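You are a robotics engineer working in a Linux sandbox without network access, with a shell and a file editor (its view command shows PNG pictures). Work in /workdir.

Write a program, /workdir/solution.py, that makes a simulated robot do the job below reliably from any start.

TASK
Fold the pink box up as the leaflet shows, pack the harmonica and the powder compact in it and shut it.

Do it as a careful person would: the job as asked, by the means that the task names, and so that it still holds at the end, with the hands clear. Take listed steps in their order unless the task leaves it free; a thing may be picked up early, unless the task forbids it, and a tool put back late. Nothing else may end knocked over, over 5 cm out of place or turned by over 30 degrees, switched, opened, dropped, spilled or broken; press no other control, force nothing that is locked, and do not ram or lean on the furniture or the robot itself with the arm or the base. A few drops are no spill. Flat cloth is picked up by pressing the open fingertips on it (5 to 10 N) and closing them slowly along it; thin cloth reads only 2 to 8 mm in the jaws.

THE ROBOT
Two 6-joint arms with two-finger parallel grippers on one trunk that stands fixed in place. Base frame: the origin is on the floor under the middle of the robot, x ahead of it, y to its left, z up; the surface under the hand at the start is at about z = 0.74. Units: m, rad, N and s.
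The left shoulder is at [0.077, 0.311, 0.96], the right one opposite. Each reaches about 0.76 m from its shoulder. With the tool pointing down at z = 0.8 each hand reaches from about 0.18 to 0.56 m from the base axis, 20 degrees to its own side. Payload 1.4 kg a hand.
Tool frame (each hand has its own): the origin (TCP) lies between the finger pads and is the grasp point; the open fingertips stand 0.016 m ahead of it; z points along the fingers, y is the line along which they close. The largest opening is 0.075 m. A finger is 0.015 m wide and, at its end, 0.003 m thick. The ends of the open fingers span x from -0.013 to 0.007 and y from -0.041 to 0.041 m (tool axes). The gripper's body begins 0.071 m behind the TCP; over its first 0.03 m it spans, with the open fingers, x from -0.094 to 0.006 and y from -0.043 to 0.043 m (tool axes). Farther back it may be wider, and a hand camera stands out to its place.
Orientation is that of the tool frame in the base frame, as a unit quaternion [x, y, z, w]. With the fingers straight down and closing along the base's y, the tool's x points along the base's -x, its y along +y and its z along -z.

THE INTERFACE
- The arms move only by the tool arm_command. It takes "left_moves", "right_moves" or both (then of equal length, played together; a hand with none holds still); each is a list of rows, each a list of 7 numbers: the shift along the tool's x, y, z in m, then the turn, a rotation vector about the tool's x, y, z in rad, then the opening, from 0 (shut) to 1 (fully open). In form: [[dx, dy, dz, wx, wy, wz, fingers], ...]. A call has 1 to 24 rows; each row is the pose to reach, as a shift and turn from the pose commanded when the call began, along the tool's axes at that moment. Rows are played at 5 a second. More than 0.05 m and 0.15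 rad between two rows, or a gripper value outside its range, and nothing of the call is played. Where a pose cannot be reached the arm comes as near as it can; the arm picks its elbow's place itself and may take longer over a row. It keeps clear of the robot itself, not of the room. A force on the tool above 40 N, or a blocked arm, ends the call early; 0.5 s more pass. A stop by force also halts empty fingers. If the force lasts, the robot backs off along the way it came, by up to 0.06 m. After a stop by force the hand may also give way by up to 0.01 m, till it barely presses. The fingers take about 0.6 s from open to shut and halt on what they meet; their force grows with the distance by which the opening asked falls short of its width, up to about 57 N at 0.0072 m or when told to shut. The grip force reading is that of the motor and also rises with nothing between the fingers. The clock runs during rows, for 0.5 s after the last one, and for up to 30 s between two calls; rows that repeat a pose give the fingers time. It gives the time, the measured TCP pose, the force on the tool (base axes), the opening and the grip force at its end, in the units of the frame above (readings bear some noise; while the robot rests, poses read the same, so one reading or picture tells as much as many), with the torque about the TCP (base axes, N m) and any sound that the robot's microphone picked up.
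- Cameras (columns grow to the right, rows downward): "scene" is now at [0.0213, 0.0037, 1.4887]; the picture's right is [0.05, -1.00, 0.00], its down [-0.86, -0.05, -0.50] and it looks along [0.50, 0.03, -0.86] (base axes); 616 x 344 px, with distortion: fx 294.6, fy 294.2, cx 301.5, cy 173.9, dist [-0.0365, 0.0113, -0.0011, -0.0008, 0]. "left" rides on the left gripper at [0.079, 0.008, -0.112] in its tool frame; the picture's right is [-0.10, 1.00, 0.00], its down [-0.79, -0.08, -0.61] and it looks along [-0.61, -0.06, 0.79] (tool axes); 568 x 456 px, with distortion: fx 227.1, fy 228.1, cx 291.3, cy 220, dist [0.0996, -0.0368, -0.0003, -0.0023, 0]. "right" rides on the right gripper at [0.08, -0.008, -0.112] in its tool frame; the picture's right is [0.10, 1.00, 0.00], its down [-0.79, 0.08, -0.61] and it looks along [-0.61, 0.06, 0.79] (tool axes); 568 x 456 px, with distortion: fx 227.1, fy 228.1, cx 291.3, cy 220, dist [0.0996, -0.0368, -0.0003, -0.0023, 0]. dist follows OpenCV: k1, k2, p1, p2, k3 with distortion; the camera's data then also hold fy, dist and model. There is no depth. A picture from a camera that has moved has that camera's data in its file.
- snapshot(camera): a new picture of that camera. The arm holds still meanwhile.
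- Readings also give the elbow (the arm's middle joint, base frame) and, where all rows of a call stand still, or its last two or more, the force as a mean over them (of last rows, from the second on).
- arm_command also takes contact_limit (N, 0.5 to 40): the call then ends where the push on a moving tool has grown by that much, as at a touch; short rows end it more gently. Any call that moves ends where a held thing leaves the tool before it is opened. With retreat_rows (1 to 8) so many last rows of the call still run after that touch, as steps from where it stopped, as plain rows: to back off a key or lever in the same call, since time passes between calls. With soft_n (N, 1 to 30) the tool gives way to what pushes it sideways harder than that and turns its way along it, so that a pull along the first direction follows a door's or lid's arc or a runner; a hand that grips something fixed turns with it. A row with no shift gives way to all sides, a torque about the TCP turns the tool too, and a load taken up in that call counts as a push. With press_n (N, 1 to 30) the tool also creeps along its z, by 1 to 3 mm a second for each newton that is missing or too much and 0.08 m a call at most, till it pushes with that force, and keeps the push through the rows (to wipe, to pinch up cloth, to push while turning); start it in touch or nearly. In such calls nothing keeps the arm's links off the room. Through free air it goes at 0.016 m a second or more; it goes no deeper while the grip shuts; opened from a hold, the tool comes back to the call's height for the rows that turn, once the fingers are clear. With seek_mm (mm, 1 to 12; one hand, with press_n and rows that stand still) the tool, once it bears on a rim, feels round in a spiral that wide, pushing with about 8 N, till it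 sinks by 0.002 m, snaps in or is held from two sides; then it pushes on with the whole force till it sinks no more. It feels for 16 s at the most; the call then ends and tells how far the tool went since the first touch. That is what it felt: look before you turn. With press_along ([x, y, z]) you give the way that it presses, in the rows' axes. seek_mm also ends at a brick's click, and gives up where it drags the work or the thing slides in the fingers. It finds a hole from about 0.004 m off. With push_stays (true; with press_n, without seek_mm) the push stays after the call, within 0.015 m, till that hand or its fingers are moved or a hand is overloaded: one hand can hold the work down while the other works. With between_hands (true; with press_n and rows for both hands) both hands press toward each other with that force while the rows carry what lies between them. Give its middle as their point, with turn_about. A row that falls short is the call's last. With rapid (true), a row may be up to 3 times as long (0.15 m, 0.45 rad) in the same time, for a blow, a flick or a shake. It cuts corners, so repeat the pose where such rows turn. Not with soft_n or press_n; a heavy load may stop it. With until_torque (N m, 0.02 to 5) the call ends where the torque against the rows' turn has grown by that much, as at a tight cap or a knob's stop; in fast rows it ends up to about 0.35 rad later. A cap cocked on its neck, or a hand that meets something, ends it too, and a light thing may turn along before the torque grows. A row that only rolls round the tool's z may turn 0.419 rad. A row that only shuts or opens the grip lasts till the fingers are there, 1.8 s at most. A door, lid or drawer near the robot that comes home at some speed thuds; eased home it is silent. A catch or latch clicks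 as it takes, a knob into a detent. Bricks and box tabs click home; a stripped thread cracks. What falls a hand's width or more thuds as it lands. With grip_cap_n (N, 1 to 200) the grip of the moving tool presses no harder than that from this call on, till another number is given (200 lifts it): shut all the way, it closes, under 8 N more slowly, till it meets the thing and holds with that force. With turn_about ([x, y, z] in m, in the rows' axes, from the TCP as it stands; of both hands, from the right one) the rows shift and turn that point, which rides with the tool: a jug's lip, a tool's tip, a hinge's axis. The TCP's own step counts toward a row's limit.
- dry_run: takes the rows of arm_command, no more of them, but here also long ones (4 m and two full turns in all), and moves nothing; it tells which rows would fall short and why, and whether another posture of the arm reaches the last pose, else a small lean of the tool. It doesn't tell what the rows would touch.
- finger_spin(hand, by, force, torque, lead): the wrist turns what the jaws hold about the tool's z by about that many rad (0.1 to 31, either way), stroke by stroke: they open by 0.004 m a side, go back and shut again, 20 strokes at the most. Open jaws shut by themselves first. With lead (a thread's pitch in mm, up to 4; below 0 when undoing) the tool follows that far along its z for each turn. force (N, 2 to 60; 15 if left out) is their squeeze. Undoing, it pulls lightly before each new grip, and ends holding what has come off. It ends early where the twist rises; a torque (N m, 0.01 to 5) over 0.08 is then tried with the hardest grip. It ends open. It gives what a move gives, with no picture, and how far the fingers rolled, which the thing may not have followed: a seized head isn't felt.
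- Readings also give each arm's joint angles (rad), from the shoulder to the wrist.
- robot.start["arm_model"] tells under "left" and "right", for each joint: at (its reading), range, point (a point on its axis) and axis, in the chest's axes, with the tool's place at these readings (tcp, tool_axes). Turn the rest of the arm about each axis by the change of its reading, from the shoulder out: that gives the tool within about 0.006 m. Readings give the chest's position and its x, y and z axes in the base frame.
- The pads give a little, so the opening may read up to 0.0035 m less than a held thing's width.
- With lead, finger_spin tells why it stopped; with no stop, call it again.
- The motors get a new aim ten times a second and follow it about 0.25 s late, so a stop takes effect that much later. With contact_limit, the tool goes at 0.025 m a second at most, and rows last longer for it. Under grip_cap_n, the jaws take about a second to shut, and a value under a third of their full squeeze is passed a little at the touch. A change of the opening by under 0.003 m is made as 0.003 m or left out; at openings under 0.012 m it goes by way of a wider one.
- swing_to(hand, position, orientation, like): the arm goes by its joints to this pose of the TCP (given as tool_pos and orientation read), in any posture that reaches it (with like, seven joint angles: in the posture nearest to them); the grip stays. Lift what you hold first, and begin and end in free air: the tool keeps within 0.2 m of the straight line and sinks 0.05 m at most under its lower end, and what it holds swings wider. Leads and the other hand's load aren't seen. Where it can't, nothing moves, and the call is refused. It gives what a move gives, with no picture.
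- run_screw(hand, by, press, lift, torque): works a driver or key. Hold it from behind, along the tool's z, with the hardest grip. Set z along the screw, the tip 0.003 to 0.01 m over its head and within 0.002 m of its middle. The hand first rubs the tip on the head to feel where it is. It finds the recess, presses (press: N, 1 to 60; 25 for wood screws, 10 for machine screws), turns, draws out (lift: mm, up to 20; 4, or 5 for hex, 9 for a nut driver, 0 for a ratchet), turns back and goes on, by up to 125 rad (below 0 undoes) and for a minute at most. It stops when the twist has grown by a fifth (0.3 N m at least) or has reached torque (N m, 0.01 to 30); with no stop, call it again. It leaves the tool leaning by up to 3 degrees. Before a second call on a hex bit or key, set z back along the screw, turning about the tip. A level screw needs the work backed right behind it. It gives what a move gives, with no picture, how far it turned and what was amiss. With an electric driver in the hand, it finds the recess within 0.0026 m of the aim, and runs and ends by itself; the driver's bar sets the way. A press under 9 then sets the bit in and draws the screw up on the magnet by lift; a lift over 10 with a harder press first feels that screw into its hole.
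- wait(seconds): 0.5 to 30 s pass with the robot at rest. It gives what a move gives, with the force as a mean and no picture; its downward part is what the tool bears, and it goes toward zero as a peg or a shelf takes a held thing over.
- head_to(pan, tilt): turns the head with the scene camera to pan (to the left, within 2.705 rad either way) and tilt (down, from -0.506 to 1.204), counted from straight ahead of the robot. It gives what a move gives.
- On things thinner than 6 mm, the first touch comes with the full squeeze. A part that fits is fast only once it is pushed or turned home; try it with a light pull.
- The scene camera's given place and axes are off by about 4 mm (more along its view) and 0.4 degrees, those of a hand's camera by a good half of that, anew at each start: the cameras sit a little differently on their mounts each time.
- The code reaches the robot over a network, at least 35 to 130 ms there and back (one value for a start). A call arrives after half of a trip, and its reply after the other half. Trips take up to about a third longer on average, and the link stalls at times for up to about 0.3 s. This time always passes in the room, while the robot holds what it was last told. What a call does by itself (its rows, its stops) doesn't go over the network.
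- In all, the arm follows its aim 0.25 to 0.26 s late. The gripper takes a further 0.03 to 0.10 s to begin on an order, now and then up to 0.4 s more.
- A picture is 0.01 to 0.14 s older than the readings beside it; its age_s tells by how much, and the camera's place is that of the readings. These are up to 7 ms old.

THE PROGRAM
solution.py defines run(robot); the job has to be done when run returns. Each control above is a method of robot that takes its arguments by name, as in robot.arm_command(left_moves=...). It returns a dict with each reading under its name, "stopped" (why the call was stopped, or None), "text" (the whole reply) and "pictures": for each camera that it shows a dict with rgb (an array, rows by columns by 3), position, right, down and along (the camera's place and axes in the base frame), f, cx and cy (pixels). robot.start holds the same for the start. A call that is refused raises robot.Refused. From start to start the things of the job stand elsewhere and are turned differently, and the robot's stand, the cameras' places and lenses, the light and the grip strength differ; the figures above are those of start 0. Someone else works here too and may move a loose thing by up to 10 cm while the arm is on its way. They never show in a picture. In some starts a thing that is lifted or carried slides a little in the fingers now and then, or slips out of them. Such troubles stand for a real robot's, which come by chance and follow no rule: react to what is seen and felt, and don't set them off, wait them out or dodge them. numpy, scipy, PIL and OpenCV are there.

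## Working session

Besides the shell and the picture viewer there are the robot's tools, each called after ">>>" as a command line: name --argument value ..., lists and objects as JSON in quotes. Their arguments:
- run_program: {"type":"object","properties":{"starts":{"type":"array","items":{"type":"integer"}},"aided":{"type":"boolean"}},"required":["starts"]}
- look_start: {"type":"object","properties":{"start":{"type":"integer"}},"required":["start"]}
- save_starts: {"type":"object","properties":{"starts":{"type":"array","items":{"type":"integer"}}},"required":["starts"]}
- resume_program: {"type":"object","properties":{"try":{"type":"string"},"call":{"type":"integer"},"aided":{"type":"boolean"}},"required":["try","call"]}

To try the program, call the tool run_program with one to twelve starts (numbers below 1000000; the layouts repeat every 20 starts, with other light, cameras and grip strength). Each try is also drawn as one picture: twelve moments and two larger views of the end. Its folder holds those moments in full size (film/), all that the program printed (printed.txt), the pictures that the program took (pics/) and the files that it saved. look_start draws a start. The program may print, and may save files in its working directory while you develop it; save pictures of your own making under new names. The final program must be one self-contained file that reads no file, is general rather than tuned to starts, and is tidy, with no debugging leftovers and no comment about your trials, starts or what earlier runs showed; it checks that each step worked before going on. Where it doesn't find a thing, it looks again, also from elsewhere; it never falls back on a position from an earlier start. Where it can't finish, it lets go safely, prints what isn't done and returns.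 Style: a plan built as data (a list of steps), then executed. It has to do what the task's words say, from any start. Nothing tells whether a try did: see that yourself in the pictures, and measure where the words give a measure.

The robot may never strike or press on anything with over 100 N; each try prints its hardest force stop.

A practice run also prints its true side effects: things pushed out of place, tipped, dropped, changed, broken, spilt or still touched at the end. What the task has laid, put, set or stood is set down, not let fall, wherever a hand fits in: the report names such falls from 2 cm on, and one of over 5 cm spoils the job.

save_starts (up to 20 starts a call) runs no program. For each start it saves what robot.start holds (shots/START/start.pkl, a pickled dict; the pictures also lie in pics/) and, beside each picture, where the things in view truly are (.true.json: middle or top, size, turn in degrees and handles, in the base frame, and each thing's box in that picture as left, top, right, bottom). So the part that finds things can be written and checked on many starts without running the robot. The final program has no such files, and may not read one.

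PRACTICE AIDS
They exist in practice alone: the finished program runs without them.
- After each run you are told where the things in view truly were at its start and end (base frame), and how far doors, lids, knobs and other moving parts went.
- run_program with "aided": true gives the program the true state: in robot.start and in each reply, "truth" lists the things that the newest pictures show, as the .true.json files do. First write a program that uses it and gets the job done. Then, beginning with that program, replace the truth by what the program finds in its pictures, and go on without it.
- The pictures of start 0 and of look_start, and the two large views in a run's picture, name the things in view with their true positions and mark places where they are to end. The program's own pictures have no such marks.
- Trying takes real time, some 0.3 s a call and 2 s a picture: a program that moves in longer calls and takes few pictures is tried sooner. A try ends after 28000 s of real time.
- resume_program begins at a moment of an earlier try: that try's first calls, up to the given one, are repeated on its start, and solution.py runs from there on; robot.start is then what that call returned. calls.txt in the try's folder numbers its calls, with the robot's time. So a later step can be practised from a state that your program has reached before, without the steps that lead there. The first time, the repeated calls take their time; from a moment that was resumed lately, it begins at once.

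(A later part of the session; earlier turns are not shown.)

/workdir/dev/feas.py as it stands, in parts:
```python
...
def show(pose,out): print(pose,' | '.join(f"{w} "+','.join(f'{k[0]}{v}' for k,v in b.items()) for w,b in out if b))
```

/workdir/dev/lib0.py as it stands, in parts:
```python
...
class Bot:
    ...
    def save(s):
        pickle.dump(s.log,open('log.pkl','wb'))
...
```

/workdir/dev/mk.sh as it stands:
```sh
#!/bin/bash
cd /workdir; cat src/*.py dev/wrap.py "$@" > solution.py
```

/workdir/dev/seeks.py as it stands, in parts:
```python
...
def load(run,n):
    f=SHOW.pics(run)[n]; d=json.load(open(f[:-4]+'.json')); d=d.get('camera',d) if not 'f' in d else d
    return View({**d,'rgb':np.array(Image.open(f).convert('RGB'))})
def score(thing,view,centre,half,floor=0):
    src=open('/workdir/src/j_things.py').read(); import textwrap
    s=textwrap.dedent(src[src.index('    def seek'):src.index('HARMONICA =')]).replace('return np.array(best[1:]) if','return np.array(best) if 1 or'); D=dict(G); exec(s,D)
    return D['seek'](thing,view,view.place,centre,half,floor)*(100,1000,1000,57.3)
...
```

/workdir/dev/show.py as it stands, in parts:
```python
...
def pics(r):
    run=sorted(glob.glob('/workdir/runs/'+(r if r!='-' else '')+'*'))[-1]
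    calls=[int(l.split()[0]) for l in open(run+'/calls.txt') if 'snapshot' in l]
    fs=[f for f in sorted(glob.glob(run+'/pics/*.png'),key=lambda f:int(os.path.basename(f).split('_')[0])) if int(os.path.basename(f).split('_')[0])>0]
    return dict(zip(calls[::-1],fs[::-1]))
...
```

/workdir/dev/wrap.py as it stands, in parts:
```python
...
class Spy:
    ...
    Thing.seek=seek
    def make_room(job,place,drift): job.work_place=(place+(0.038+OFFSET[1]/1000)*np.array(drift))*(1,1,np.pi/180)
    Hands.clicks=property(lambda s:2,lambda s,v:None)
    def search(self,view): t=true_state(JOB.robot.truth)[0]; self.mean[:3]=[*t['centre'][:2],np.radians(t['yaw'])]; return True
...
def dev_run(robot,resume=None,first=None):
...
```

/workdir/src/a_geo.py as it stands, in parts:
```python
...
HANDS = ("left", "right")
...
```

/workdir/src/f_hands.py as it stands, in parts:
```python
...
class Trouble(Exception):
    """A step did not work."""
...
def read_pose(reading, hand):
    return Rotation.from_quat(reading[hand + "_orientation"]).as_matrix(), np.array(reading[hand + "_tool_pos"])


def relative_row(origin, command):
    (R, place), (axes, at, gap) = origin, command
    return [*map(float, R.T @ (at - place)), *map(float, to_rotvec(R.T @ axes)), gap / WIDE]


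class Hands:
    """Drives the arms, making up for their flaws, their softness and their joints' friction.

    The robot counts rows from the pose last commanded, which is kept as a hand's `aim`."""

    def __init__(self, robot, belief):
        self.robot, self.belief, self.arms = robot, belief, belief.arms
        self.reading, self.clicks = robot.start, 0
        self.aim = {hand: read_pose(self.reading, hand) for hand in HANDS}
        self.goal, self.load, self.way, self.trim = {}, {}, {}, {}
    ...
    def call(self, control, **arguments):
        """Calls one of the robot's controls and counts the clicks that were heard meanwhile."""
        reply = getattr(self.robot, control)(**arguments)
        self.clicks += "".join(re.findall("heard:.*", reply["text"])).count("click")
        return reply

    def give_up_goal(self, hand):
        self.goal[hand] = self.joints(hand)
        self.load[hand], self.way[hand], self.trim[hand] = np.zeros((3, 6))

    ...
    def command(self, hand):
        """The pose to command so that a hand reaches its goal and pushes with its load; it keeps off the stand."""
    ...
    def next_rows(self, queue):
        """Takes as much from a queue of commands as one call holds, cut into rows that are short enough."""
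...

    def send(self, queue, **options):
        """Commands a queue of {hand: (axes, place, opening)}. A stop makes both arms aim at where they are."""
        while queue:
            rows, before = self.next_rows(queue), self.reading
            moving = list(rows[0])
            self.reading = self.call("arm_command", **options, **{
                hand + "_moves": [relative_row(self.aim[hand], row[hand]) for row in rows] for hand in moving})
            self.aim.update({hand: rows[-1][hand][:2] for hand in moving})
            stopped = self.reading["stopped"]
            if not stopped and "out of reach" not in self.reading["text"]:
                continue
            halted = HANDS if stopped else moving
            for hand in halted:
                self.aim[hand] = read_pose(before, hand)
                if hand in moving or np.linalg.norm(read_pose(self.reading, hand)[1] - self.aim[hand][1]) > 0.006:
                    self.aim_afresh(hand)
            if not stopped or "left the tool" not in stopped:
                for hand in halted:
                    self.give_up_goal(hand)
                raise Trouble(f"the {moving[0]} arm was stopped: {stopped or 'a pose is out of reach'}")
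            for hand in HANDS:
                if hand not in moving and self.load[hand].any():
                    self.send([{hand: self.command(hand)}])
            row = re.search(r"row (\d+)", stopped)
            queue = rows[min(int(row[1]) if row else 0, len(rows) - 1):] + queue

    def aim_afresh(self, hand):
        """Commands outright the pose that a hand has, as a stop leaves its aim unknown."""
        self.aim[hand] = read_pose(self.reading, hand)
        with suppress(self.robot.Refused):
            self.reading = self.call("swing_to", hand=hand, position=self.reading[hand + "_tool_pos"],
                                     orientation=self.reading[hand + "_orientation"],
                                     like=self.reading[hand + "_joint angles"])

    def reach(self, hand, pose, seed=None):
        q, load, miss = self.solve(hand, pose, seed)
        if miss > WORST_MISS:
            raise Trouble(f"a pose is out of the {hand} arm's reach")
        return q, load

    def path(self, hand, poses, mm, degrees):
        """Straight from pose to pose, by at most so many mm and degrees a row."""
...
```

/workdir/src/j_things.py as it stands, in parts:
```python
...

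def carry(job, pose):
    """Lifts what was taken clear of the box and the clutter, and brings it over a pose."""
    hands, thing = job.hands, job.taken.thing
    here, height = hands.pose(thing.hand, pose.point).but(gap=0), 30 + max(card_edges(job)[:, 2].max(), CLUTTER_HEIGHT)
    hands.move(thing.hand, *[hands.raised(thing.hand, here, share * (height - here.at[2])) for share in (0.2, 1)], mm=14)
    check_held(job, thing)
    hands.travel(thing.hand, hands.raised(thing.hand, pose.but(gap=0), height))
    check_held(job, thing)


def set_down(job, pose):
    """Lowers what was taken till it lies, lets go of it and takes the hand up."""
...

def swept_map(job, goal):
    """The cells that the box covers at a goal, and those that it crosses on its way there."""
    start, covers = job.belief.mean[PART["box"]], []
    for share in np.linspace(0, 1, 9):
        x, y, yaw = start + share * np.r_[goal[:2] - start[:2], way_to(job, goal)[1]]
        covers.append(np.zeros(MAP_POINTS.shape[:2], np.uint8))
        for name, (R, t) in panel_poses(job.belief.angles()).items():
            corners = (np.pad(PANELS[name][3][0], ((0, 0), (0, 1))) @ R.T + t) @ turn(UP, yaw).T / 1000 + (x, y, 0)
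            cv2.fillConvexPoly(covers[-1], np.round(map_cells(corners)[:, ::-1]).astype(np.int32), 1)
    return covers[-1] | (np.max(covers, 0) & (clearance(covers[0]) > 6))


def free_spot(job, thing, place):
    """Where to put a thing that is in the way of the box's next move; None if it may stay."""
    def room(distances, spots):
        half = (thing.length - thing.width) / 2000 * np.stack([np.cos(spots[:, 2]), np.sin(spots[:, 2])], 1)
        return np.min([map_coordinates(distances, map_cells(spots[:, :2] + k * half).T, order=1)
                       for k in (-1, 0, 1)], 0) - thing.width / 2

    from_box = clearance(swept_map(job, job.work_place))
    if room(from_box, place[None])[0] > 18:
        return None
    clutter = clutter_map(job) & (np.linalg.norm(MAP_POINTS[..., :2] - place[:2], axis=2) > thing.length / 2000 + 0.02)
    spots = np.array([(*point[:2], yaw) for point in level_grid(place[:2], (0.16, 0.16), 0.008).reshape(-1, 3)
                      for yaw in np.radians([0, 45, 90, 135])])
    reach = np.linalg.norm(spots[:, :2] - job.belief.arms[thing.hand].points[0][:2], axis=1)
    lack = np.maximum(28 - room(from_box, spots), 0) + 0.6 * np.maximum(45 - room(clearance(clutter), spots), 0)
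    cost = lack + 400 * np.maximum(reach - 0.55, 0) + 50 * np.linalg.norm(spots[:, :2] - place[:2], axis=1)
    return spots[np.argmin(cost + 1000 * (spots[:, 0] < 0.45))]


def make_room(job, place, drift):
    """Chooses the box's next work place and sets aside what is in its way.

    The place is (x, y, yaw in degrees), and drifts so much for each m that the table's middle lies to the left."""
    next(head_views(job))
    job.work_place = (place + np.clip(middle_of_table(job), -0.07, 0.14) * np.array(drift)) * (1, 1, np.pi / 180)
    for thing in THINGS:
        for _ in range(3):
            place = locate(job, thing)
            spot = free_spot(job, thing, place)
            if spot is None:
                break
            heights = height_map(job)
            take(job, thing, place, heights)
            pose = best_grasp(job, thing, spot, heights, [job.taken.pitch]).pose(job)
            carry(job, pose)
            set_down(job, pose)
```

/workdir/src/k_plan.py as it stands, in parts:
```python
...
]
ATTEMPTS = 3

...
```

>>> resume_program --try "108_start133" --call 345 --aided true

```text
start 133: the program ran to its end; ended at 603 s after 16 calls; force stops 0; side effects: none; picture: runs/109_start133/film.png
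truly, at the start (base frame, m): pink box middle [0.373, -0.081, 0.741], turned 12.0 degrees; harmonica middle [0.581, 0.203, 0.749], turned 152.0 degrees; pink box inside top [0.373, -0.08, 0.743], turned 12.0 degrees; powder compact middle [0.572, -0.249, 0.748], turned -73.0 degrees; cedar block middle [0.295, -0.485, 0.779], turned -73.0 degrees; brush middle [0.37, -0.485, 0.784], turned -88.0 degrees; cedar ring middle [0.335, 0.455, 0.79], turned -81.0 degrees; folded grey shorts middle [0.336, -0.482, 0.763], turned -89.0 degrees; folded black shorts middle [0.323, -0.492, 0.747], turned -91.0 degrees; folded orange t-shirt middle [0.336, 0.46, 0.771], turned -89.0 degrees; folded red t-shirt middle [0.335, 0.452, 0.75], turned -91.0 degrees; pink box lid flap middle [0.309, 0.215, 0.741], turned to 0.0 degrees (shut 90.0, open 0.0); green t-shirt middle [0.57, -0.451, 0.776], its own corners (two of the hem, then the upper outer ends) [[0.491, -0.455, 0.745], [0.563, -0.447, 0.745], [0.619, -0.549, 0.745], [0.515, -0.374, 0.745]], the middle of its top edge [0.654, -0.474, 0.749], 21% lying open; white tray middle [0.567, -0.46, 0.765], turned -90.0 degrees; blue shorts middle [0.571, 0.43, 0.775], its own corners (two of the hem, then the upper outer ends) [[0.522, 0.446, 0.745], [0.564, 0.33, 0.745], [0.605, 0.379, 0.745], [0.602, 0.423, 0.745]], the middle of its top edge [0.665, 0.459, 0.749], 26% lying open; tub middle [0.567, 0.43, 0.777], turned -90.0 degrees
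truly, at the end (base frame, m): pink box middle [0.372, -0.105, 0.741], turned -5.0 degrees; harmonica middle [0.581, 0.203, 0.749], turned 152.0 degrees; pink box inside top [0.372, -0.104, 0.743], turned -5.0 degrees; powder compact middle [0.572, -0.249, 0.748], turned -73.0 degrees; cedar ring middle [0.335, 0.455, 0.79], turned -81.0 degrees; folded orange t-shirt middle [0.336, 0.46, 0.771], turned -89.0 degrees; cedar block middle [0.295, -0.485, 0.779], turned -73.0 degrees; brush middle [0.37, -0.485, 0.784], turned -88.0 degrees; folded grey shorts middle [0.336, -0.482, 0.763], turned -89.0 degrees; folded red t-shirt middle [0.335, 0.452, 0.75], turned -91.0 degrees; folded black shorts middle [0.323, -0.492, 0.747], turned -91.0 degrees; pink box wall top middle [0.365, -0.179, 0.801], turned to 88.6 degrees (shut 90.0, open 0.0); pink box lid flap middle [0.397, 0.166, 0.817], turned to 75.5 degrees (shut 90.0, open 0.0); pink box front wall middle [0.364, -0.182, 0.771], turned to 89.5 degrees (shut 90.0, open 0.0); pink box inner wall middle [0.365, -0.175, 0.772], turned to 90.7 degrees (shut 90.0, open 0.0); pink box left lid wing middle [0.314, 0.102, 0.797], turned to 91.8 degrees (shut 90.0, open 0.0)
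truly, parts that move: pink box lid flap turns from 90 (shut) to 0 (open) degrees: 0 at the start, 0 to 139 on the way, 75.5 at the end; pink box left front ear turns from 90 (shut) to 0 (open) degrees: -0 at the start, -34.2 to 162.4 on the way, 89.6 at the end; pink box inner wall turns from 90 (shut) to 0 (open) degrees: -0 at the start, -0 to 103 on the way, 90.7 at the end; pink box wall top turns from 90 (shut) to 0 (open) degrees: -0 at the start, -0.4 to 93.2 on the way, 88.6 at the end; pink box front wall turns from 90 (shut) to 0 (open) degrees: -0 at the start, -1.1 to 90.7 on the way, 89.5 at the end; pink box back wall turns from 90 (shut) to 0 (open) degrees: -0 at the start, -1.4 to 62.2 on the way, 15.5 at the end; pink box lid turns from 90 (shut) to 0 (open) degrees: 0 at the start, -4.8 to 9.4 on the way, -1.3 at the end; pink box right back ear turns from 90 (shut) to 0 (open) degrees: 0 at the start, -36.8 to 172.1 on the way, 90.2 at the end
#354 Trouble while trying to raise the back wall and the lid: the left arm was stopped: a pose is out of reach
#354 GAVE UP 20
```

```bash
cd /workdir; sed -n '/#350/,/#354/p' runs/109_start133/log.txt | cut -c1-520 | head -40
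```

```text
#350 raise_lid:12 l at [-75 205  37] off [-2  0 -2] o [0 1 0] F [-1  0  3] gap 2.3 g20
   rows [[-0.0041  0.0019 -0.0042 -0.0101 -0.0139  0.0028  0.    ]
 [-0.0136  0.0049 -0.0264 -0.0558 -0.0285 -0.0003  0.    ]
 [-0.1292 -0.0169 -0.0944 -0.1612 -0.0782  0.0606  0.    ]] 
   q [0.991, 0.571, 0.0, 1.468, 1.056, 1.557, -0.71] goal [0.994, 0.558, 1.46, 1.058, 1.546, -0.713] 
   text clock: 585.6 | left_tool_pos: [0.2936, -0.009, 0.8832] | left_orientation: [0.751, 0.659, -0.01, 0.023] | left_force: [-3.0, 7.3, -4.6] | left_wrist_torque: [0.17, -0.07, 0.02] | left_finger_gap: 0.0027 | left_grip_force: 16.3 | left_joint angles: [0.991, 0.571, 0.0, 1.468, 1.056, 1.557, -0.71] | left_elbow: [0.1491, 0.1638, 1.182] | right_tool_pos: [0.3903, -0.1866, 0.7746] | right_orientation: [0.056, 0.998, -0.015, -0.036] | right_forc
#351 raise_lid:13 l at [-78 101 127] off [ 0  5 -6] o [1 0 0] F [-4  7 -5] gap 2.7 g16
   rows [[ 0.0142  0.0012 -0.0042 -0.002  -0.0055 -0.009   0.    ]
 [ 0.0281 -0.     -0.0023  0.0081  0.0072 -0.0231  0.    ]
 [ 0.0871 -0.0022  0.0185  0.0563  0.0533 -0.0708  0.    ]] 
   q [0.86, 0.461, 0.0, 1.721, 0.89, 1.473, -0.787] goal [0.851, 0.466, 1.734, 0.921, 1.515, -0.794] 
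   text clock: 587.6 | left_tool_pos: [0.3049, 0.0384, 0.8607] | left_orientation: [0.733, 0.677, -0.05, 0.032] | left_force: [1.8, -4.8, -0.7] | left_wrist_torque: [-0.2, -0.01, 0.08] | left_finger_gap: 0.0027 | left_grip_force: 16.3 | left_joint angles: [0.86, 0.461, 0.0, 1.721, 0.89, 1.473, -0.787] | left_elbow: [0.15, 0.196, 1.1961] | right_tool_pos: [0.3904, -0.1862, 0.7746] | right_orientation: [0.059, 0.997, -0.014, -0.036] | right_force: 
#352 raise_lid:15 l at [-74 147 104] off [  2 -17   2] o [-4  0  0] F [ 2 -5 -1] gap 2.7 g16
  #353 ! left hand out of reach, approached as far as the arm can: row 1 (row 1: the arm can't take that pose from this posture; short by 0.0 m and 0.052 rad)
   rows [[ 0.      0.      0.      0.      0.      0.      0.2   ]
 [ 0.      0.      0.      0.      0.      0.      0.4   ]
 [-0.0034  0.0008 -0.0732 -0.0028 -0.0019  0.0002  0.4   ]] 
   q [0.862, 0.463, 0.0, 1.721, 0.885, 1.47, -0.785] goal [0.844, 0.396, 1.545, 1.179, 1.515, -0.801] 
   text clock: 589.4 | left_tool_pos: [0.3047, 0.0361, 0.8601] | left_orientation: [0.733, 0.677, -0.052, 0.035] | left_force: [0.6, 0.2, -0.1] | left_wrist_torque: [0.01, -0.01, -0.01] | left_finger_gap: 0.0144 | left_grip_force: 0.0 | left_joint angles: [0.862, 0.463, 0.0, 1.721, 0.885, 1.47, -0.785] | left_elbow: [0.15, 0.1951, 1.196] | left hand out of reach, approached as far as the arm can: row 1 (row 1: the arm can't take that pose fro
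  #354 swing_to left [0. 0. 0.]
```

```bash
cd /workdir; python - <<'E'
def edit(p,*pairs):
    s=open(p).read()
    for a,b in pairs:
        assert s.count(a)==1,a; s=s.replace(a,b)
    open(p,'w').write(s)
s=open('src/f_hands.py').read()
old=s[s.index('    def send(self'):s.index('    def aim_afresh')]
new='''    def send(self, queue, **options):
        """Commands a queue of {hand: (axes, place, opening)}. A stop makes both arms aim at where they are."""
        breaks = 0
        while queue:
            rows, before = self.next_rows(queue), self.reading
            moving = list(rows[0])
            self.reading = self.call("arm_command", **options, **{
                hand + "_moves": [relative_row(self.aim[hand], row[hand]) for row in rows] for hand in moving})
            self.aim.update({hand: rows[-1][hand][:2] for hand in moving})
            report = self.reading["stopped"] or "".join(re.findall("out of reach.*", self.reading["text"]))
            if not report:
                continue
            halted, breaks = HANDS if self.reading["stopped"] else moving, breaks + 1
            for hand in halted:
                self.aim[hand] = read_pose(before, hand)
                if hand in moving or np.linalg.norm(read_pose(self.reading, hand)[1] - self.aim[hand][1]) > 0.006:
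                    self.aim_afresh(hand)
            if breaks > 3 or not is_slight(report):
                for hand in halted:
                    self.give_up_goal(hand)
                raise Trouble(f"the {moving[0]} arm's move ended early: {report}")
            for hand in halted:
                if hand not in moving and self.load[hand].any():
                    self.send([{hand: self.command(hand)}])
            row = re.search(r"row (\\d+)", report)
            queue = rows[min(int(row[1]) if row else 0, len(rows) - 1):] + queue

'''
edit('src/f_hands.py',(old,new),('''class Hands:
''','''def is_slight(report):
    """Whether a call ended for no more than something that slid off the fingers or a row that fell just short."""
    short = re.search(r"short by ([\\d.]+) m and ([\\d.]+) rad", report)
    return float(short[1]) < 0.005 and float(short[2]) < 0.15 if short else "left the tool" in report


class Hands:
'''))
edit('src/j_things.py',('def free_spot(job, thing, place):\n    """Where to put a thing that is in the way of the box\'s next move; None if it may stay."""','def free_spot(job, thing, place, goal):\n    """Where to put a thing that is in the way of the box\'s move to a goal; None if it may stay."""'),
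 ('swept_map(job, job.work_place)','swept_map(job, goal)'),
 ('    job.work_place = (place + np.clip','    goal = (place + np.clip'),
 ('free_spot(job, thing, place)\n','free_spot(job, thing, place, goal)\n'),
 ('''            carry(job, pose)
            set_down(job, pose)
''','''            carry(job, pose)
            set_down(job, pose)
    job.work_place = goal
'''))
edit('src/k_plan.py',('ATTEMPTS = 3','ATTEMPTS = 4'))
E
tail -22 src/j_things.py
cat > dev/ends.py <<'E'
"""ends.py RUNPREFIX : the last head picture before the lid is shut, and the last of all, for each start"""
import sys,glob,os; sys.path.insert(0,'/workdir/dev')
from PIL import Image,ImageDraw
import show,json,numpy as np
runs=sorted(glob.glob(f'/workdir/runs/{sys.argv[1]}*')); c=min(6,len(runs)); W=Image.new('RGB',(200*c,300*((len(runs)+c-1)//c)))
for i,d in enumerate(runs):
    P=show.pics(os.path.basename(d)); S=[f for k,f in sorted(P.items()) if 'scene' in f]
    ks=sorted(P); last=max(k for k in ks if 'scene' not in P[k]); before=[P[k] for k in ks if k<last and 'scene' in P[k]][-1]
    for j,f in enumerate((before,S[-1])):
        im=Image.open(f).convert('RGB').crop((230,110,420,252)).resize((200,150),Image.LANCZOS); ImageDraw.Draw(im).text((2,2),d.split('start')[1],fill=(255,255,0)); W.paste(im,(200*(i%c),300*(i//c)+150*j))
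W.save('/workdir/v/a.png')
E
python dev/ends.py 107
```

```text
    cost = lack + 400 * np.maximum(reach - 0.55, 0) + 50 * np.linalg.norm(spots[:, :2] - place[:2], axis=1)
    return spots[np.argmin(cost + 1000 * (spots[:, 0] < 0.45))]


def make_room(job, place, drift):
    """Chooses the box's next work place and sets aside what is in its way.

    The place is (x, y, yaw in degrees), and drifts so much for each m that the table's middle lies to the left."""
    next(head_views(job))
    goal = (place + np.clip(middle_of_table(job), -0.07, 0.14) * np.array(drift)) * (1, 1, np.pi / 180)
    for thing in THINGS:
        for _ in range(3):
            place = locate(job, thing)
            spot = free_spot(job, thing, place, goal)
            if spot is None:
                break
            heights = height_map(job)
            take(job, thing, place, heights)
            pose = best_grasp(job, thing, spot, heights, [job.taken.pitch]).pose(job)
            carry(job, pose)
            set_down(job, pose)
    job.work_place = goal
```

View /workdir/v/a.png

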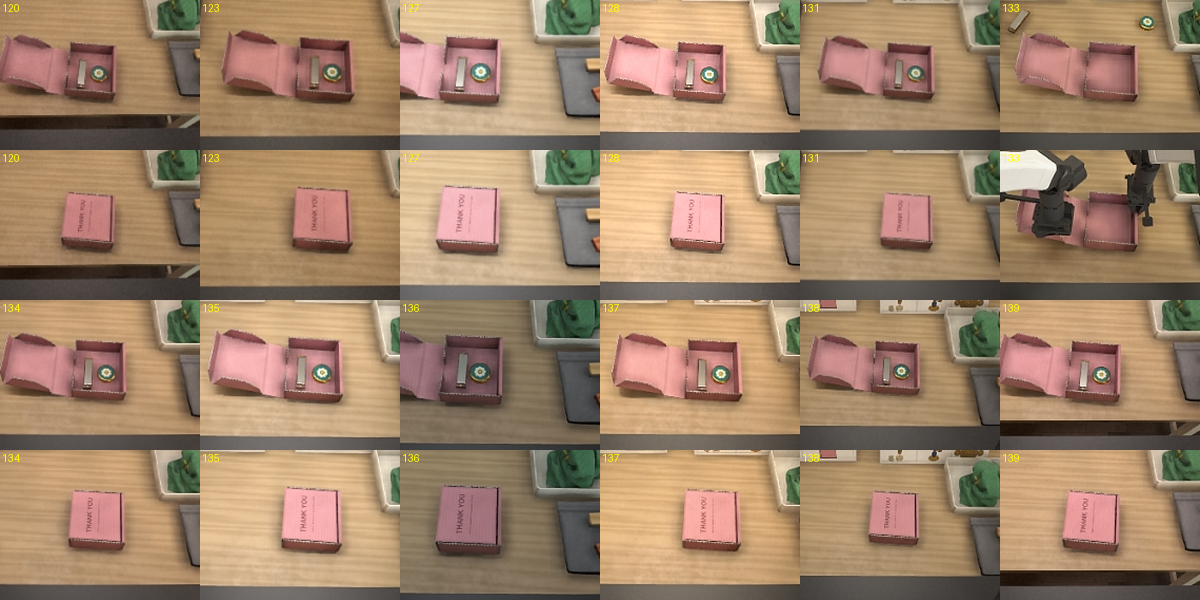

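```bash
cd /workdir; for d in runs/09[5-8]* runs/100* runs/108*; do [ -f $d/log.txt ] && grep -q "== 16" $d/log.txt && echo -n "$(basename $d | sed 's/_start/_/'):$(sed -n '/== 14/,/== 16/p' $d/log.txt | grep -i heard | grep -o click | wc -l)/$(grep -o ' rim=[0-9]*' $d/log.txt | tail -1 | tr -d ' rim=') "; done; echo; grep -h heard runs/108*/log.txt | sed 's/#[0-9]*//' | sort | uniq -c
cat > dev/x1.py <<'E'
LAST=23; ATTEMPTS=2
def run(robot): dev_run(robot,('108_start133',345))
E
sed -i "s/def make_room(job,place,drift): job.work_place/def make_room(job,place,drift): job.work_place/" dev/wrap.py; dev/mk.sh dev/x1.py
```

```text
097_43:2/90 097_48:2/93 097_53:2/81 097_54:2/91 097_55:2/89 097_57:2/93 097_58:2/90 098_43:2/90 098_47:2/92 098_48:2/90 098_51:2/90 098_53:2/89 098_54:2/90 098_55:2/93 098_57:2/82 098_58:2/90 098_59:2/92 100_100:2/89 100_115:2/83 108_123:2/90 108_125:2/91 108_126:2/88 108_133:2/89 108_153:2/90 
      5    ! heard: click, click
```

>>> resume_program --try "108_start133" --call 345 --aided true

```text
start 133: the program ran to its end; ended at 717 s after 81 calls; force stops 0; side effects: none; picture: runs/110_start133/film.png
truly, at the start (base frame, m): pink box middle [0.373, -0.081, 0.741], turned 12.0 degrees; harmonica middle [0.581, 0.203, 0.749], turned 152.0 degrees; pink box inside top [0.373, -0.08, 0.743], turned 12.0 degrees; powder compact middle [0.572, -0.249, 0.748], turned -73.0 degrees; cedar block middle [0.295, -0.485, 0.779], turned -73.0 degrees; brush middle [0.37, -0.485, 0.784], turned -88.0 degrees; cedar ring middle [0.335, 0.455, 0.79], turned -81.0 degrees; folded grey shorts middle [0.336, -0.482, 0.763], turned -89.0 degrees; folded black shorts middle [0.323, -0.492, 0.747], turned -91.0 degrees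; folded orange t-shirt middle [0.336, 0.46, 0.771], turned -89.0 degrees; folded red t-shirt middle [0.335, 0.452, 0.75], turned -91.0 degrees; pink box lid flap middle [0.309, 0.215, 0.741], turned to 0.0 degrees (shut 90.0, open 0.0); green t-shirt middle [0.57, -0.451, 0.776], its own corners (two of the hem, then the upper outer ends) [[0.491, -0.455, 0.745], [0.563, -0.447, 0.745], [0.619, -0.549, 0.745], [0.515, -0.374, 0.745]], the middle of its top edge [0.654, -0.474, 0.749], 21% lying open; white tray middle [0.567, -0.46, 0.765], turned -90.0 degrees; blue shorts middle [0.571, 0.43, 0.775], its own corners (two of the hem, then the upper outer ends) [[0.522, 0.446, 0.745], [0.564, 0.33, 0.745], [0.605, 0.379, 0.745], [0.602, 0.423, 0.745]], the middle of its top edge [0.665, 0.459, 0.749], 26% lying open; tub middle [0.567, 0.43, 0.777], turned -90.0 degrees
truly, at the end (base frame, m): pink box middle [0.374, -0.101, 0.741], turned -5.0 degrees; harmonica middle [0.374, -0.072, 0.752], turned 175.0 degrees; pink box inside top [0.375, -0.099, 0.743], turned -5.0 degrees; powder compact middle [0.369, -0.125, 0.751], turned 53.0 degrees; cedar ring middle [0.335, 0.455, 0.79], turned -81.0 degrees; cedar block middle [0.295, -0.485, 0.779], turned -73.0 degrees; folded orange t-shirt middle [0.336, 0.46, 0.771], turned -89.0 degrees; brush middle [0.37, -0.485, 0.784], turned -88.0 degrees; folded grey shorts middle [0.336, -0.482, 0.763], turned -89.0 degrees; folded red t-shirt middle [0.335, 0.452, 0.75], turned -91.0 degrees; folded black shorts middle [0.323, -0.492, 0.747], turned -91.0 degrees; pink box wall top middle [0.368, -0.174, 0.801], turned to 88.0 degrees (shut 90.0, open 0.0); pink box left front ear middle [0.316, -0.17, 0.771], turned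 to 89.6 degrees (shut 90.0, open 0.0); pink box front wall middle [0.368, -0.178, 0.771], turned to 89.5 degrees (shut 90.0, open 0.0); pink box inner wall middle [0.369, -0.17, 0.772], turned to 91.3 degrees (shut 90.0, open 0.0); pink box lid flap middle [0.369, -0.166, 0.774], turned to 87.2 degrees (shut 90.0, open 0.0)
truly, parts that move: pink box lid flap turns from 90 (shut) to 0 (open) degrees: 0 at the start, 0 to 112.1 on the way, 87.2 at the end; pink box inner wall turns from 90 (shut) to 0 (open) degrees: 91.1 at the start, 89.9 to 92 on the way, 91.3 at the end; pink box front wall turns from 90 (shut) to 0 (open) degrees: 90.3 at the start, 89.5 to 90.4 on the way, 89.5 at the end; pink box right front ear turns from 90 (shut) to 0 (open) degrees: 89.9 at the start, 89.9 to 89.9 on the way, 89.9 at the end; pink box wall top turns from 90 (shut) to 0 (open) degrees: 89.4 at the start, 88 to 90.6 on the way, 88 at the end; pink box right side turns from 90 (shut) to 0 (open) degrees: 89.8 at the start, 89.8 to 89.8 on the way, 89.8 at the end; pink box left side turns from 90 (shut) to 0 (open) degrees: 89.2 at the start, 89.2 to 89.7 on the way, 89.7 at the end; pink box left lid wing turns from 90 (shut) to 0 (open) degrees: 96.9 at the start, 87.5 to 96.9 on the way, 91.3 at the end
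#425 reached the end 425
```

```bash
cd /workdir; grep -n -A3 "out of reach" runs/110_start133/log.txt | cut -c1-170; cat src/*.py > solution.py; cp solution.py dev/clean_111.py; python -c "import ast;ast.parse(open('solution.py').read())"; sed -n 1,30p solution.py
```

```text
8:  #353 ! left hand out of reach, approached as far as the arm can: row 1 (row 1: the arm can't take that pose from this posture; short by 0.0 m and 0.052 rad)
9-  #354 swing_to left [-0. -0.  0.]
10-#355 raise_lid:16 l at [-75 163 172] off [-2 -2  0] o [0 1 0] F [-2  1 -3] gap 29.6 g0
11-#357 s(257, 273) box(372,-105,-5) err[ 2.2 -0.1  0. ] back=16/16
import re
from contextlib import suppress
from dataclasses import dataclass, replace
from functools import cached_property

import cv2
import numpy as np
from scipy.ndimage import gaussian_filter, grey_dilation, map_coordinates, median_filter
from scipy.optimize import lsq_linear
from scipy.spatial.transform import Rotation

TABLE = 0.74
HANDS = ("left", "right")
SIDE = {"left": 1, "right": -1}
OTHER = {"left": "right", "right": "left"}
UP = np.array([0.0, 0.0, 1.0])


# ---------------------------------------------------------------- geometry

def unit(v):
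    v = np.asarray(v, float)
    return v / np.linalg.norm(v)


def turn(axis, angle):
    """Rotation matrix about a unit axis."""
    x, y, z = axis
    k = np.array([[0, -z, y], [z, 0, -x], [-y, x, 0]])
    return np.eye(3) + np.sin(angle) * k + (1 - np.cos(angle)) * k @ k
```

>>> run_program --starts '[201,202,204,205,206,209,210,212,213,215]'

```text
start 201: the program ran to its end; ended at 733 s after 424 calls; force stops 0; side effects: none; picture: runs/111_start201/film.png
truly, at the start (base frame, m): pink box middle [0.393, -0.014, 0.741], turned 14.0 degrees; harmonica middle [0.552, 0.121, 0.749], turned 92.0 degrees; pink box inside top [0.393, -0.012, 0.743], turned 14.0 degrees; powder compact middle [0.6, -0.224, 0.748], turned -90.0 degrees; cedar ring middle [0.335, 0.455, 0.79], turned -81.0 degrees; cedar block middle [0.295, -0.485, 0.779], turned -73.0 degrees; folded orange t-shirt middle [0.336, 0.46, 0.771], turned -89.0 degrees; brush middle [0.37, -0.485, 0.784], turned -88.0 degrees; folded grey shorts middle [0.336, -0.482, 0.763], turned -89.0 degrees; folded red t-shirt middle [0.335, 0.452, 0.75], turned -91.0 degrees; folded black shorts middle [0.323, -0.492, 0.747], turned -91.0 degrees; pink box lid flap middle [0.318, 0.281, 0.741], turned to 0.0 degrees (shut 90.0, open 0.0); pink box lid middle [0.342, 0.187, 0.741], turned to 0.0 degrees (shut 90.0, open 0.0); blue shorts middle [0.571, 0.43, 0.775], its own corners (two of the hem, then the upper outer ends) [[0.522, 0.446, 0.745], [0.564, 0.33, 0.745], [0.605, 0.379, 0.745], [0.602, 0.423, 0.745]], the middle of its top edge [0.665, 0.459, 0.749], 26% lying open; tub middle [0.567, 0.43, 0.777], turned -90.0 degrees; pink box left lid wing middle [0.245, 0.166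, 0.741], turned to 0.0 degrees (shut 90.0, open 0.0)
truly, at the end (base frame, m): pink box middle [0.374, -0.101, 0.741], turned -4.0 degrees; harmonica middle [0.37, -0.074, 0.752], turned 175.0 degrees; powder compact middle [0.367, -0.13, 0.751], turned -4.0 degrees; cedar ring middle [0.335, 0.455, 0.79], turned -81.0 degrees; folded orange t-shirt middle [0.336, 0.46, 0.771], turned -89.0 degrees; cedar block middle [0.295, -0.485, 0.779], turned -73.0 degrees; brush middle [0.37, -0.485, 0.784], turned -88.0 degrees; folded grey shorts middle [0.336, -0.482, 0.763], turned -89.0 degrees; folded red t-shirt middle [0.335, 0.452, 0.75], turned -91.0 degrees; pink box wall top middle [0.368, -0.174, 0.801], turned to 89.1 degrees (shut 90.0, open 0.0); folded black shorts middle [0.323, -0.492, 0.747], turned -91.0 degrees; pink box left front ear middle [0.316, -0.17, 0.771], turned to 89.6 degrees (shut 90.0, open 0.0); pink box front wall middle [0.368, -0.177, 0.771], turned to 89.5 degrees (shut 90.0, open 0.0); pink box inner wall middle [0.368, -0.17, 0.771], turned to 90.2 degrees (shut 90.0, open 0.0); pink box lid flap middle [0.369, -0.166, 0.775], turned to 87.5 degrees (shut 90.0, open 0.0); pink box lid middle [0.374, -0.093, 0.8], turned to 92.4 degrees (shut 90.0, open 0.0)
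truly, parts that move: pink box lid flap turns from 90 (shut) to 0 (open) degrees: 0 at the start, 0 to 142.2 on the way, 87.5 at the end; pink box lid turns from 90 (shut) to 0 (open) degrees: 0 at the start, -5.3 to 93 on the way, 92.4 at the end; pink box left lid wing turns from 90 (shut) to 0 (open) degrees: 0 at the start, 0 to 172 on the way, 91.4 at the end; pink box left front ear turns from 90 (shut) to 0 (open) degrees: -0 at the start, -34.5 to 162.6 on the way, 89.6 at the end; pink box inner wall turns from 90 (shut) to 0 (open) degrees: -0 at the start, -0 to 103.9 on the way, 90.2 at the end; pink box wall top turns from 90 (shut) to 0 (open) degrees: -0 at the start, -0.6 to 94.4 on the way, 89.1 at the end; pink box right lid wing turns from 90 (shut) to 0 (open) degrees: 0 at the start, 0 to 172 on the way, 97.7 at the end; pink box back wall turns from 90 (shut) to 0 (open) degrees: -0 at the start, -1.7 to 90.4 on the way, 87.9 at the end
The box is folded, packed and shut.

start 202: the program ran to its end; ended at 78 s after 68 calls; force stops 0; side effects: none; picture: runs/111_start202/film.png
truly, at the start (base frame, m): pink box middle [0.351, 0.049, 0.741], turned 17.0 degrees; harmonica middle [0.492, 0.267, 0.749], turned 100.0 degrees; pink box inside top [0.35, 0.051, 0.743], turned 17.0 degrees; powder compact middle [0.555, -0.122, 0.748], turned -64.0 degrees; brush middle [0.32, -0.385, 0.784], turned -88.0 degrees; pink box back wall middle [0.319, 0.151, 0.741], turned to -0.0 degrees (shut 90.0, open 0.0); pink box right back ear middle [0.426, 0.181, 0.741], turned to 0.0 degrees (shut 90.0, open 0.0); cedar block middle [0.245, -0.385, 0.779], turned -73.0 degrees; folded grey shorts middle [0.286, -0.382,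 0.763], turned -89.0 degrees; pink box lid middle [0.289, 0.247, 0.741], turned to 0.0 degrees (shut 90.0, open 0.0); pink box right lid wing middle [0.382, 0.28, 0.741], turned to 0.0 degrees (shut 90.0, open 0.0); folded black shorts middle [0.273, -0.392, 0.747], turned -91.0 degrees; pink box right side middle [0.457, 0.083, 0.741], turned to -0.0 degrees (shut 90.0, open 0.0); pink box left back ear middle [0.214, 0.114, 0.741], turned to 0.0 degrees (shut 90.0, open 0.0); pink box left lid wing middle [0.193, 0.221, 0.741], turned to 0.0 degrees (shut 90.0, open 0.0); green t-shirt middle [0.52, -0.351, 0.776], its own corners (two of the hem, then the upper outer ends) [[0.441, -0.355, 0.745], [0.513, -0.347, 0.745], [0.569, -0.449, 0.745], [0.465, -0.274, 0.745]], the middle of its top edge [0.604, -0.374, 0.749], 21% lying open
truly, at the end (base frame, m): pink box middle [0.351, 0.049, 0.741], turned 17.0 degrees; harmonica middle [0.492, 0.267, 0.749], turned 100.0 degrees; pink box inside top [0.35, 0.051, 0.743], turned 17.0 degrees; powder compact middle [0.555, -0.122, 0.748], turned -64.0 degrees; brush middle [0.32, -0.385, 0.784], turned -88.0 degrees; cedar block middle [0.245, -0.385, 0.779], turned -73.0 degrees; folded grey shorts middle [0.286, -0.382, 0.763], turned -89.0 degrees; folded black shorts middle [0.273, -0.392, 0.747], turned -91.0 degrees; pink box lid flap middle [0.26, 0.339, 0.741], turned to 0.0 degrees (shut 90.0, open 0.0); pink box lid middle [0.289, 0.247, 0.741], turned to 0.0 degrees (shut 90.0, open 0.0); pink box right lid wing middle [0.382, 0.28, 0.741], turned to 0.0 degrees (shut 90.0, open 0.0); cedar ring middle [0.285, 0.555, 0.79], turned -81.0 degrees; folded orange t-shirt middle [0.286, 0.56, 0.771], turned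 -89.0 degrees; pink box left lid wing middle [0.193, 0.221, 0.741], turned to 0.0 degrees (shut 90.0, open 0.0); folded red t-shirt middle [0.285, 0.552, 0.75], turned -91.0 degrees; green t-shirt middle [0.52, -0.351, 0.776], its own corners (two of the hem, then the upper outer ends) [[0.441, -0.355, 0.745], [0.513, -0.347, 0.745], [0.569, -0.449, 0.745], [0.465, -0.274, 0.745]], the middle of its top edge [0.604, -0.374, 0.749], 21% lying open
truly, parts that move: pink box back wall turns from 90 (shut) to 0 (open) degrees: -0 at the start, -0 to -0 on the way, -0 at the end; pink box right back ear turns from 90 (shut) to 0 (open) degrees: 0 at the start, 0 to 0 on the way, 0 at the end; pink box lid turns from 90 (shut) to 0 (open) degrees: 0 at the start, 0 to 0 on the way, 0 at the end; pink box right lid wing turns from 90 (shut) to 0 (open) degrees: 0 at the start, 0 to 0 on the way, 0 at the end; pink box right side turns from 90 (shut) to 0 (open) degrees: -0 at the start, -0 to -0 on the way, -0 at the end; pink box left back ear turns from 90 (shut) to 0 (open) degrees: 0 at the start, 0 to 0 on the way, 0 at the end; pink box left lid wing turns from 90 (shut) to 0 (open) degrees: 0 at the start, 0 to 0 on the way, 0 at the end; pink box lid flap turns from 90 (shut) to 0 (open) degrees: 0 at the start, 0 to 0 on the way, 0 at the end
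Trouble while trying to make room for the blank: the harmonica is not to be seen
Trouble while trying to make room for the blank: the harmonica is not to be seen
Trouble while trying to make room for the blank: the harmonica is not to be seen
Trouble while trying to make room for the blank: the harmonica is not to be seen
Not done: make room for the blank; slide the blank into reach; fold the near side up; fold the far side up; keep the blank in reach; lift the inner wall's edge; fold the far front ear in; fold the near front ear in; fold the near back ear in; fold the far back ear in; fold the front wall up; roll the inner wall in; press the tabs home; make room for the lid; fold the near wing; fold the far wing; fold the flap; raise the back wall and the lid; pack the harmonica; pack the powder compact; shut the lid

start 204: the program ran to its end; ended at 758 s after 419 calls; force stops 0; side effects: none; picture: runs/111_start204/film.png
truly, at the start (base frame, m): pink box middle [0.399, 0.114, 0.741], turned 19.0 degrees; harmonica middle [0.577, 0.249, 0.749], turned 132.0 degrees; pink box inside top [0.398, 0.116, 0.743], turned 19.0 degrees; powder compact middle [0.606, -0.133, 0.748], turned -73.0 degrees; brush middle [0.37, -0.385, 0.784], turned -88.0 degrees; cedar block middle [0.295, -0.385, 0.779], turned -73.0 degrees; folded grey shorts middle [0.336, -0.382, 0.763], turned -89.0 degrees; pink box back wall middle [0.364, 0.214, 0.741], turned to -0.0 degrees (shut 90.0, open 0.0); pink box lid middle [0.331, 0.31, 0.741], turned to 0.0 degrees (shut 90.0, open 0.0); folded black shorts middle [0.323, -0.392, 0.747], turned -91.0 degrees; pink box right lid wing middle [0.423, 0.346, 0.741], turned to 0.0 degrees (shut 90.0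, open 0.0); pink box right back ear middle [0.47, 0.247, 0.741], turned to 0.0 degrees (shut 90.0, open 0.0); pink box left lid wing middle [0.236, 0.28, 0.741], turned to 0.0 degrees (shut 90.0, open 0.0); pink box left back ear middle [0.26, 0.174, 0.741], turned to 0.0 degrees (shut 90.0, open 0.0); pink box lid flap middle [0.299, 0.401, 0.741], turned to 0.0 degrees (shut 90.0, open 0.0); pink box right side middle [0.504, 0.151, 0.741], turned to -0.0 degrees (shut 90.0, open 0.0)
truly, at the end (base frame, m): pink box middle [0.374, -0.025, 0.741], turned -4.0 degrees; harmonica middle [0.372, 0.003, 0.752], turned 177.0 degrees; pink box inside top [0.375, -0.024, 0.743], turned -4.0 degrees; powder compact middle [0.372, -0.055, 0.751], turned -6.0 degrees; cedar block middle [0.295, -0.385, 0.779], turned -73.0 degrees; brush middle [0.37, -0.385, 0.784], turned -88.0 degrees; folded grey shorts middle [0.336, -0.382, 0.763], turned -89.0 degrees; folded black shorts middle [0.323, -0.392, 0.747], turned -91.0 degrees; cedar ring middle [0.335, 0.555, 0.79], turned -81.0 degrees; folded orange t-shirt middle [0.336, 0.56, 0.771], turned -89.0 degrees; folded red t-shirt middle [0.335, 0.552, 0.75], turned -91.0 degrees; pink box wall top middle [0.37, -0.099, 0.8], turned to 91.9 degrees (shut 90.0, open 0.0); pink box left front ear middle [0.318, -0.095, 0.771], turned to 89.6 degrees (shut 90.0, open 0.0); pink box front wall middle [0.369, -0.102, 0.771], turned to 89.5 degrees (shut 90.0, open 0.0); green t-shirt middle [0.57, -0.351, 0.776], its own corners (two of the hem, then the upper outer ends) [[0.491, -0.355, 0.745], [0.563, -0.347, 0.745], [0.619, -0.449, 0.745], [0.515, -0.274, 0.745]], the middle of its top edge [0.654, -0.374, 0.749], 21%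 lying open; pink box inner wall middle [0.37, -0.095, 0.771], turned to 87.4 degrees (shut 90.0, open 0.0)
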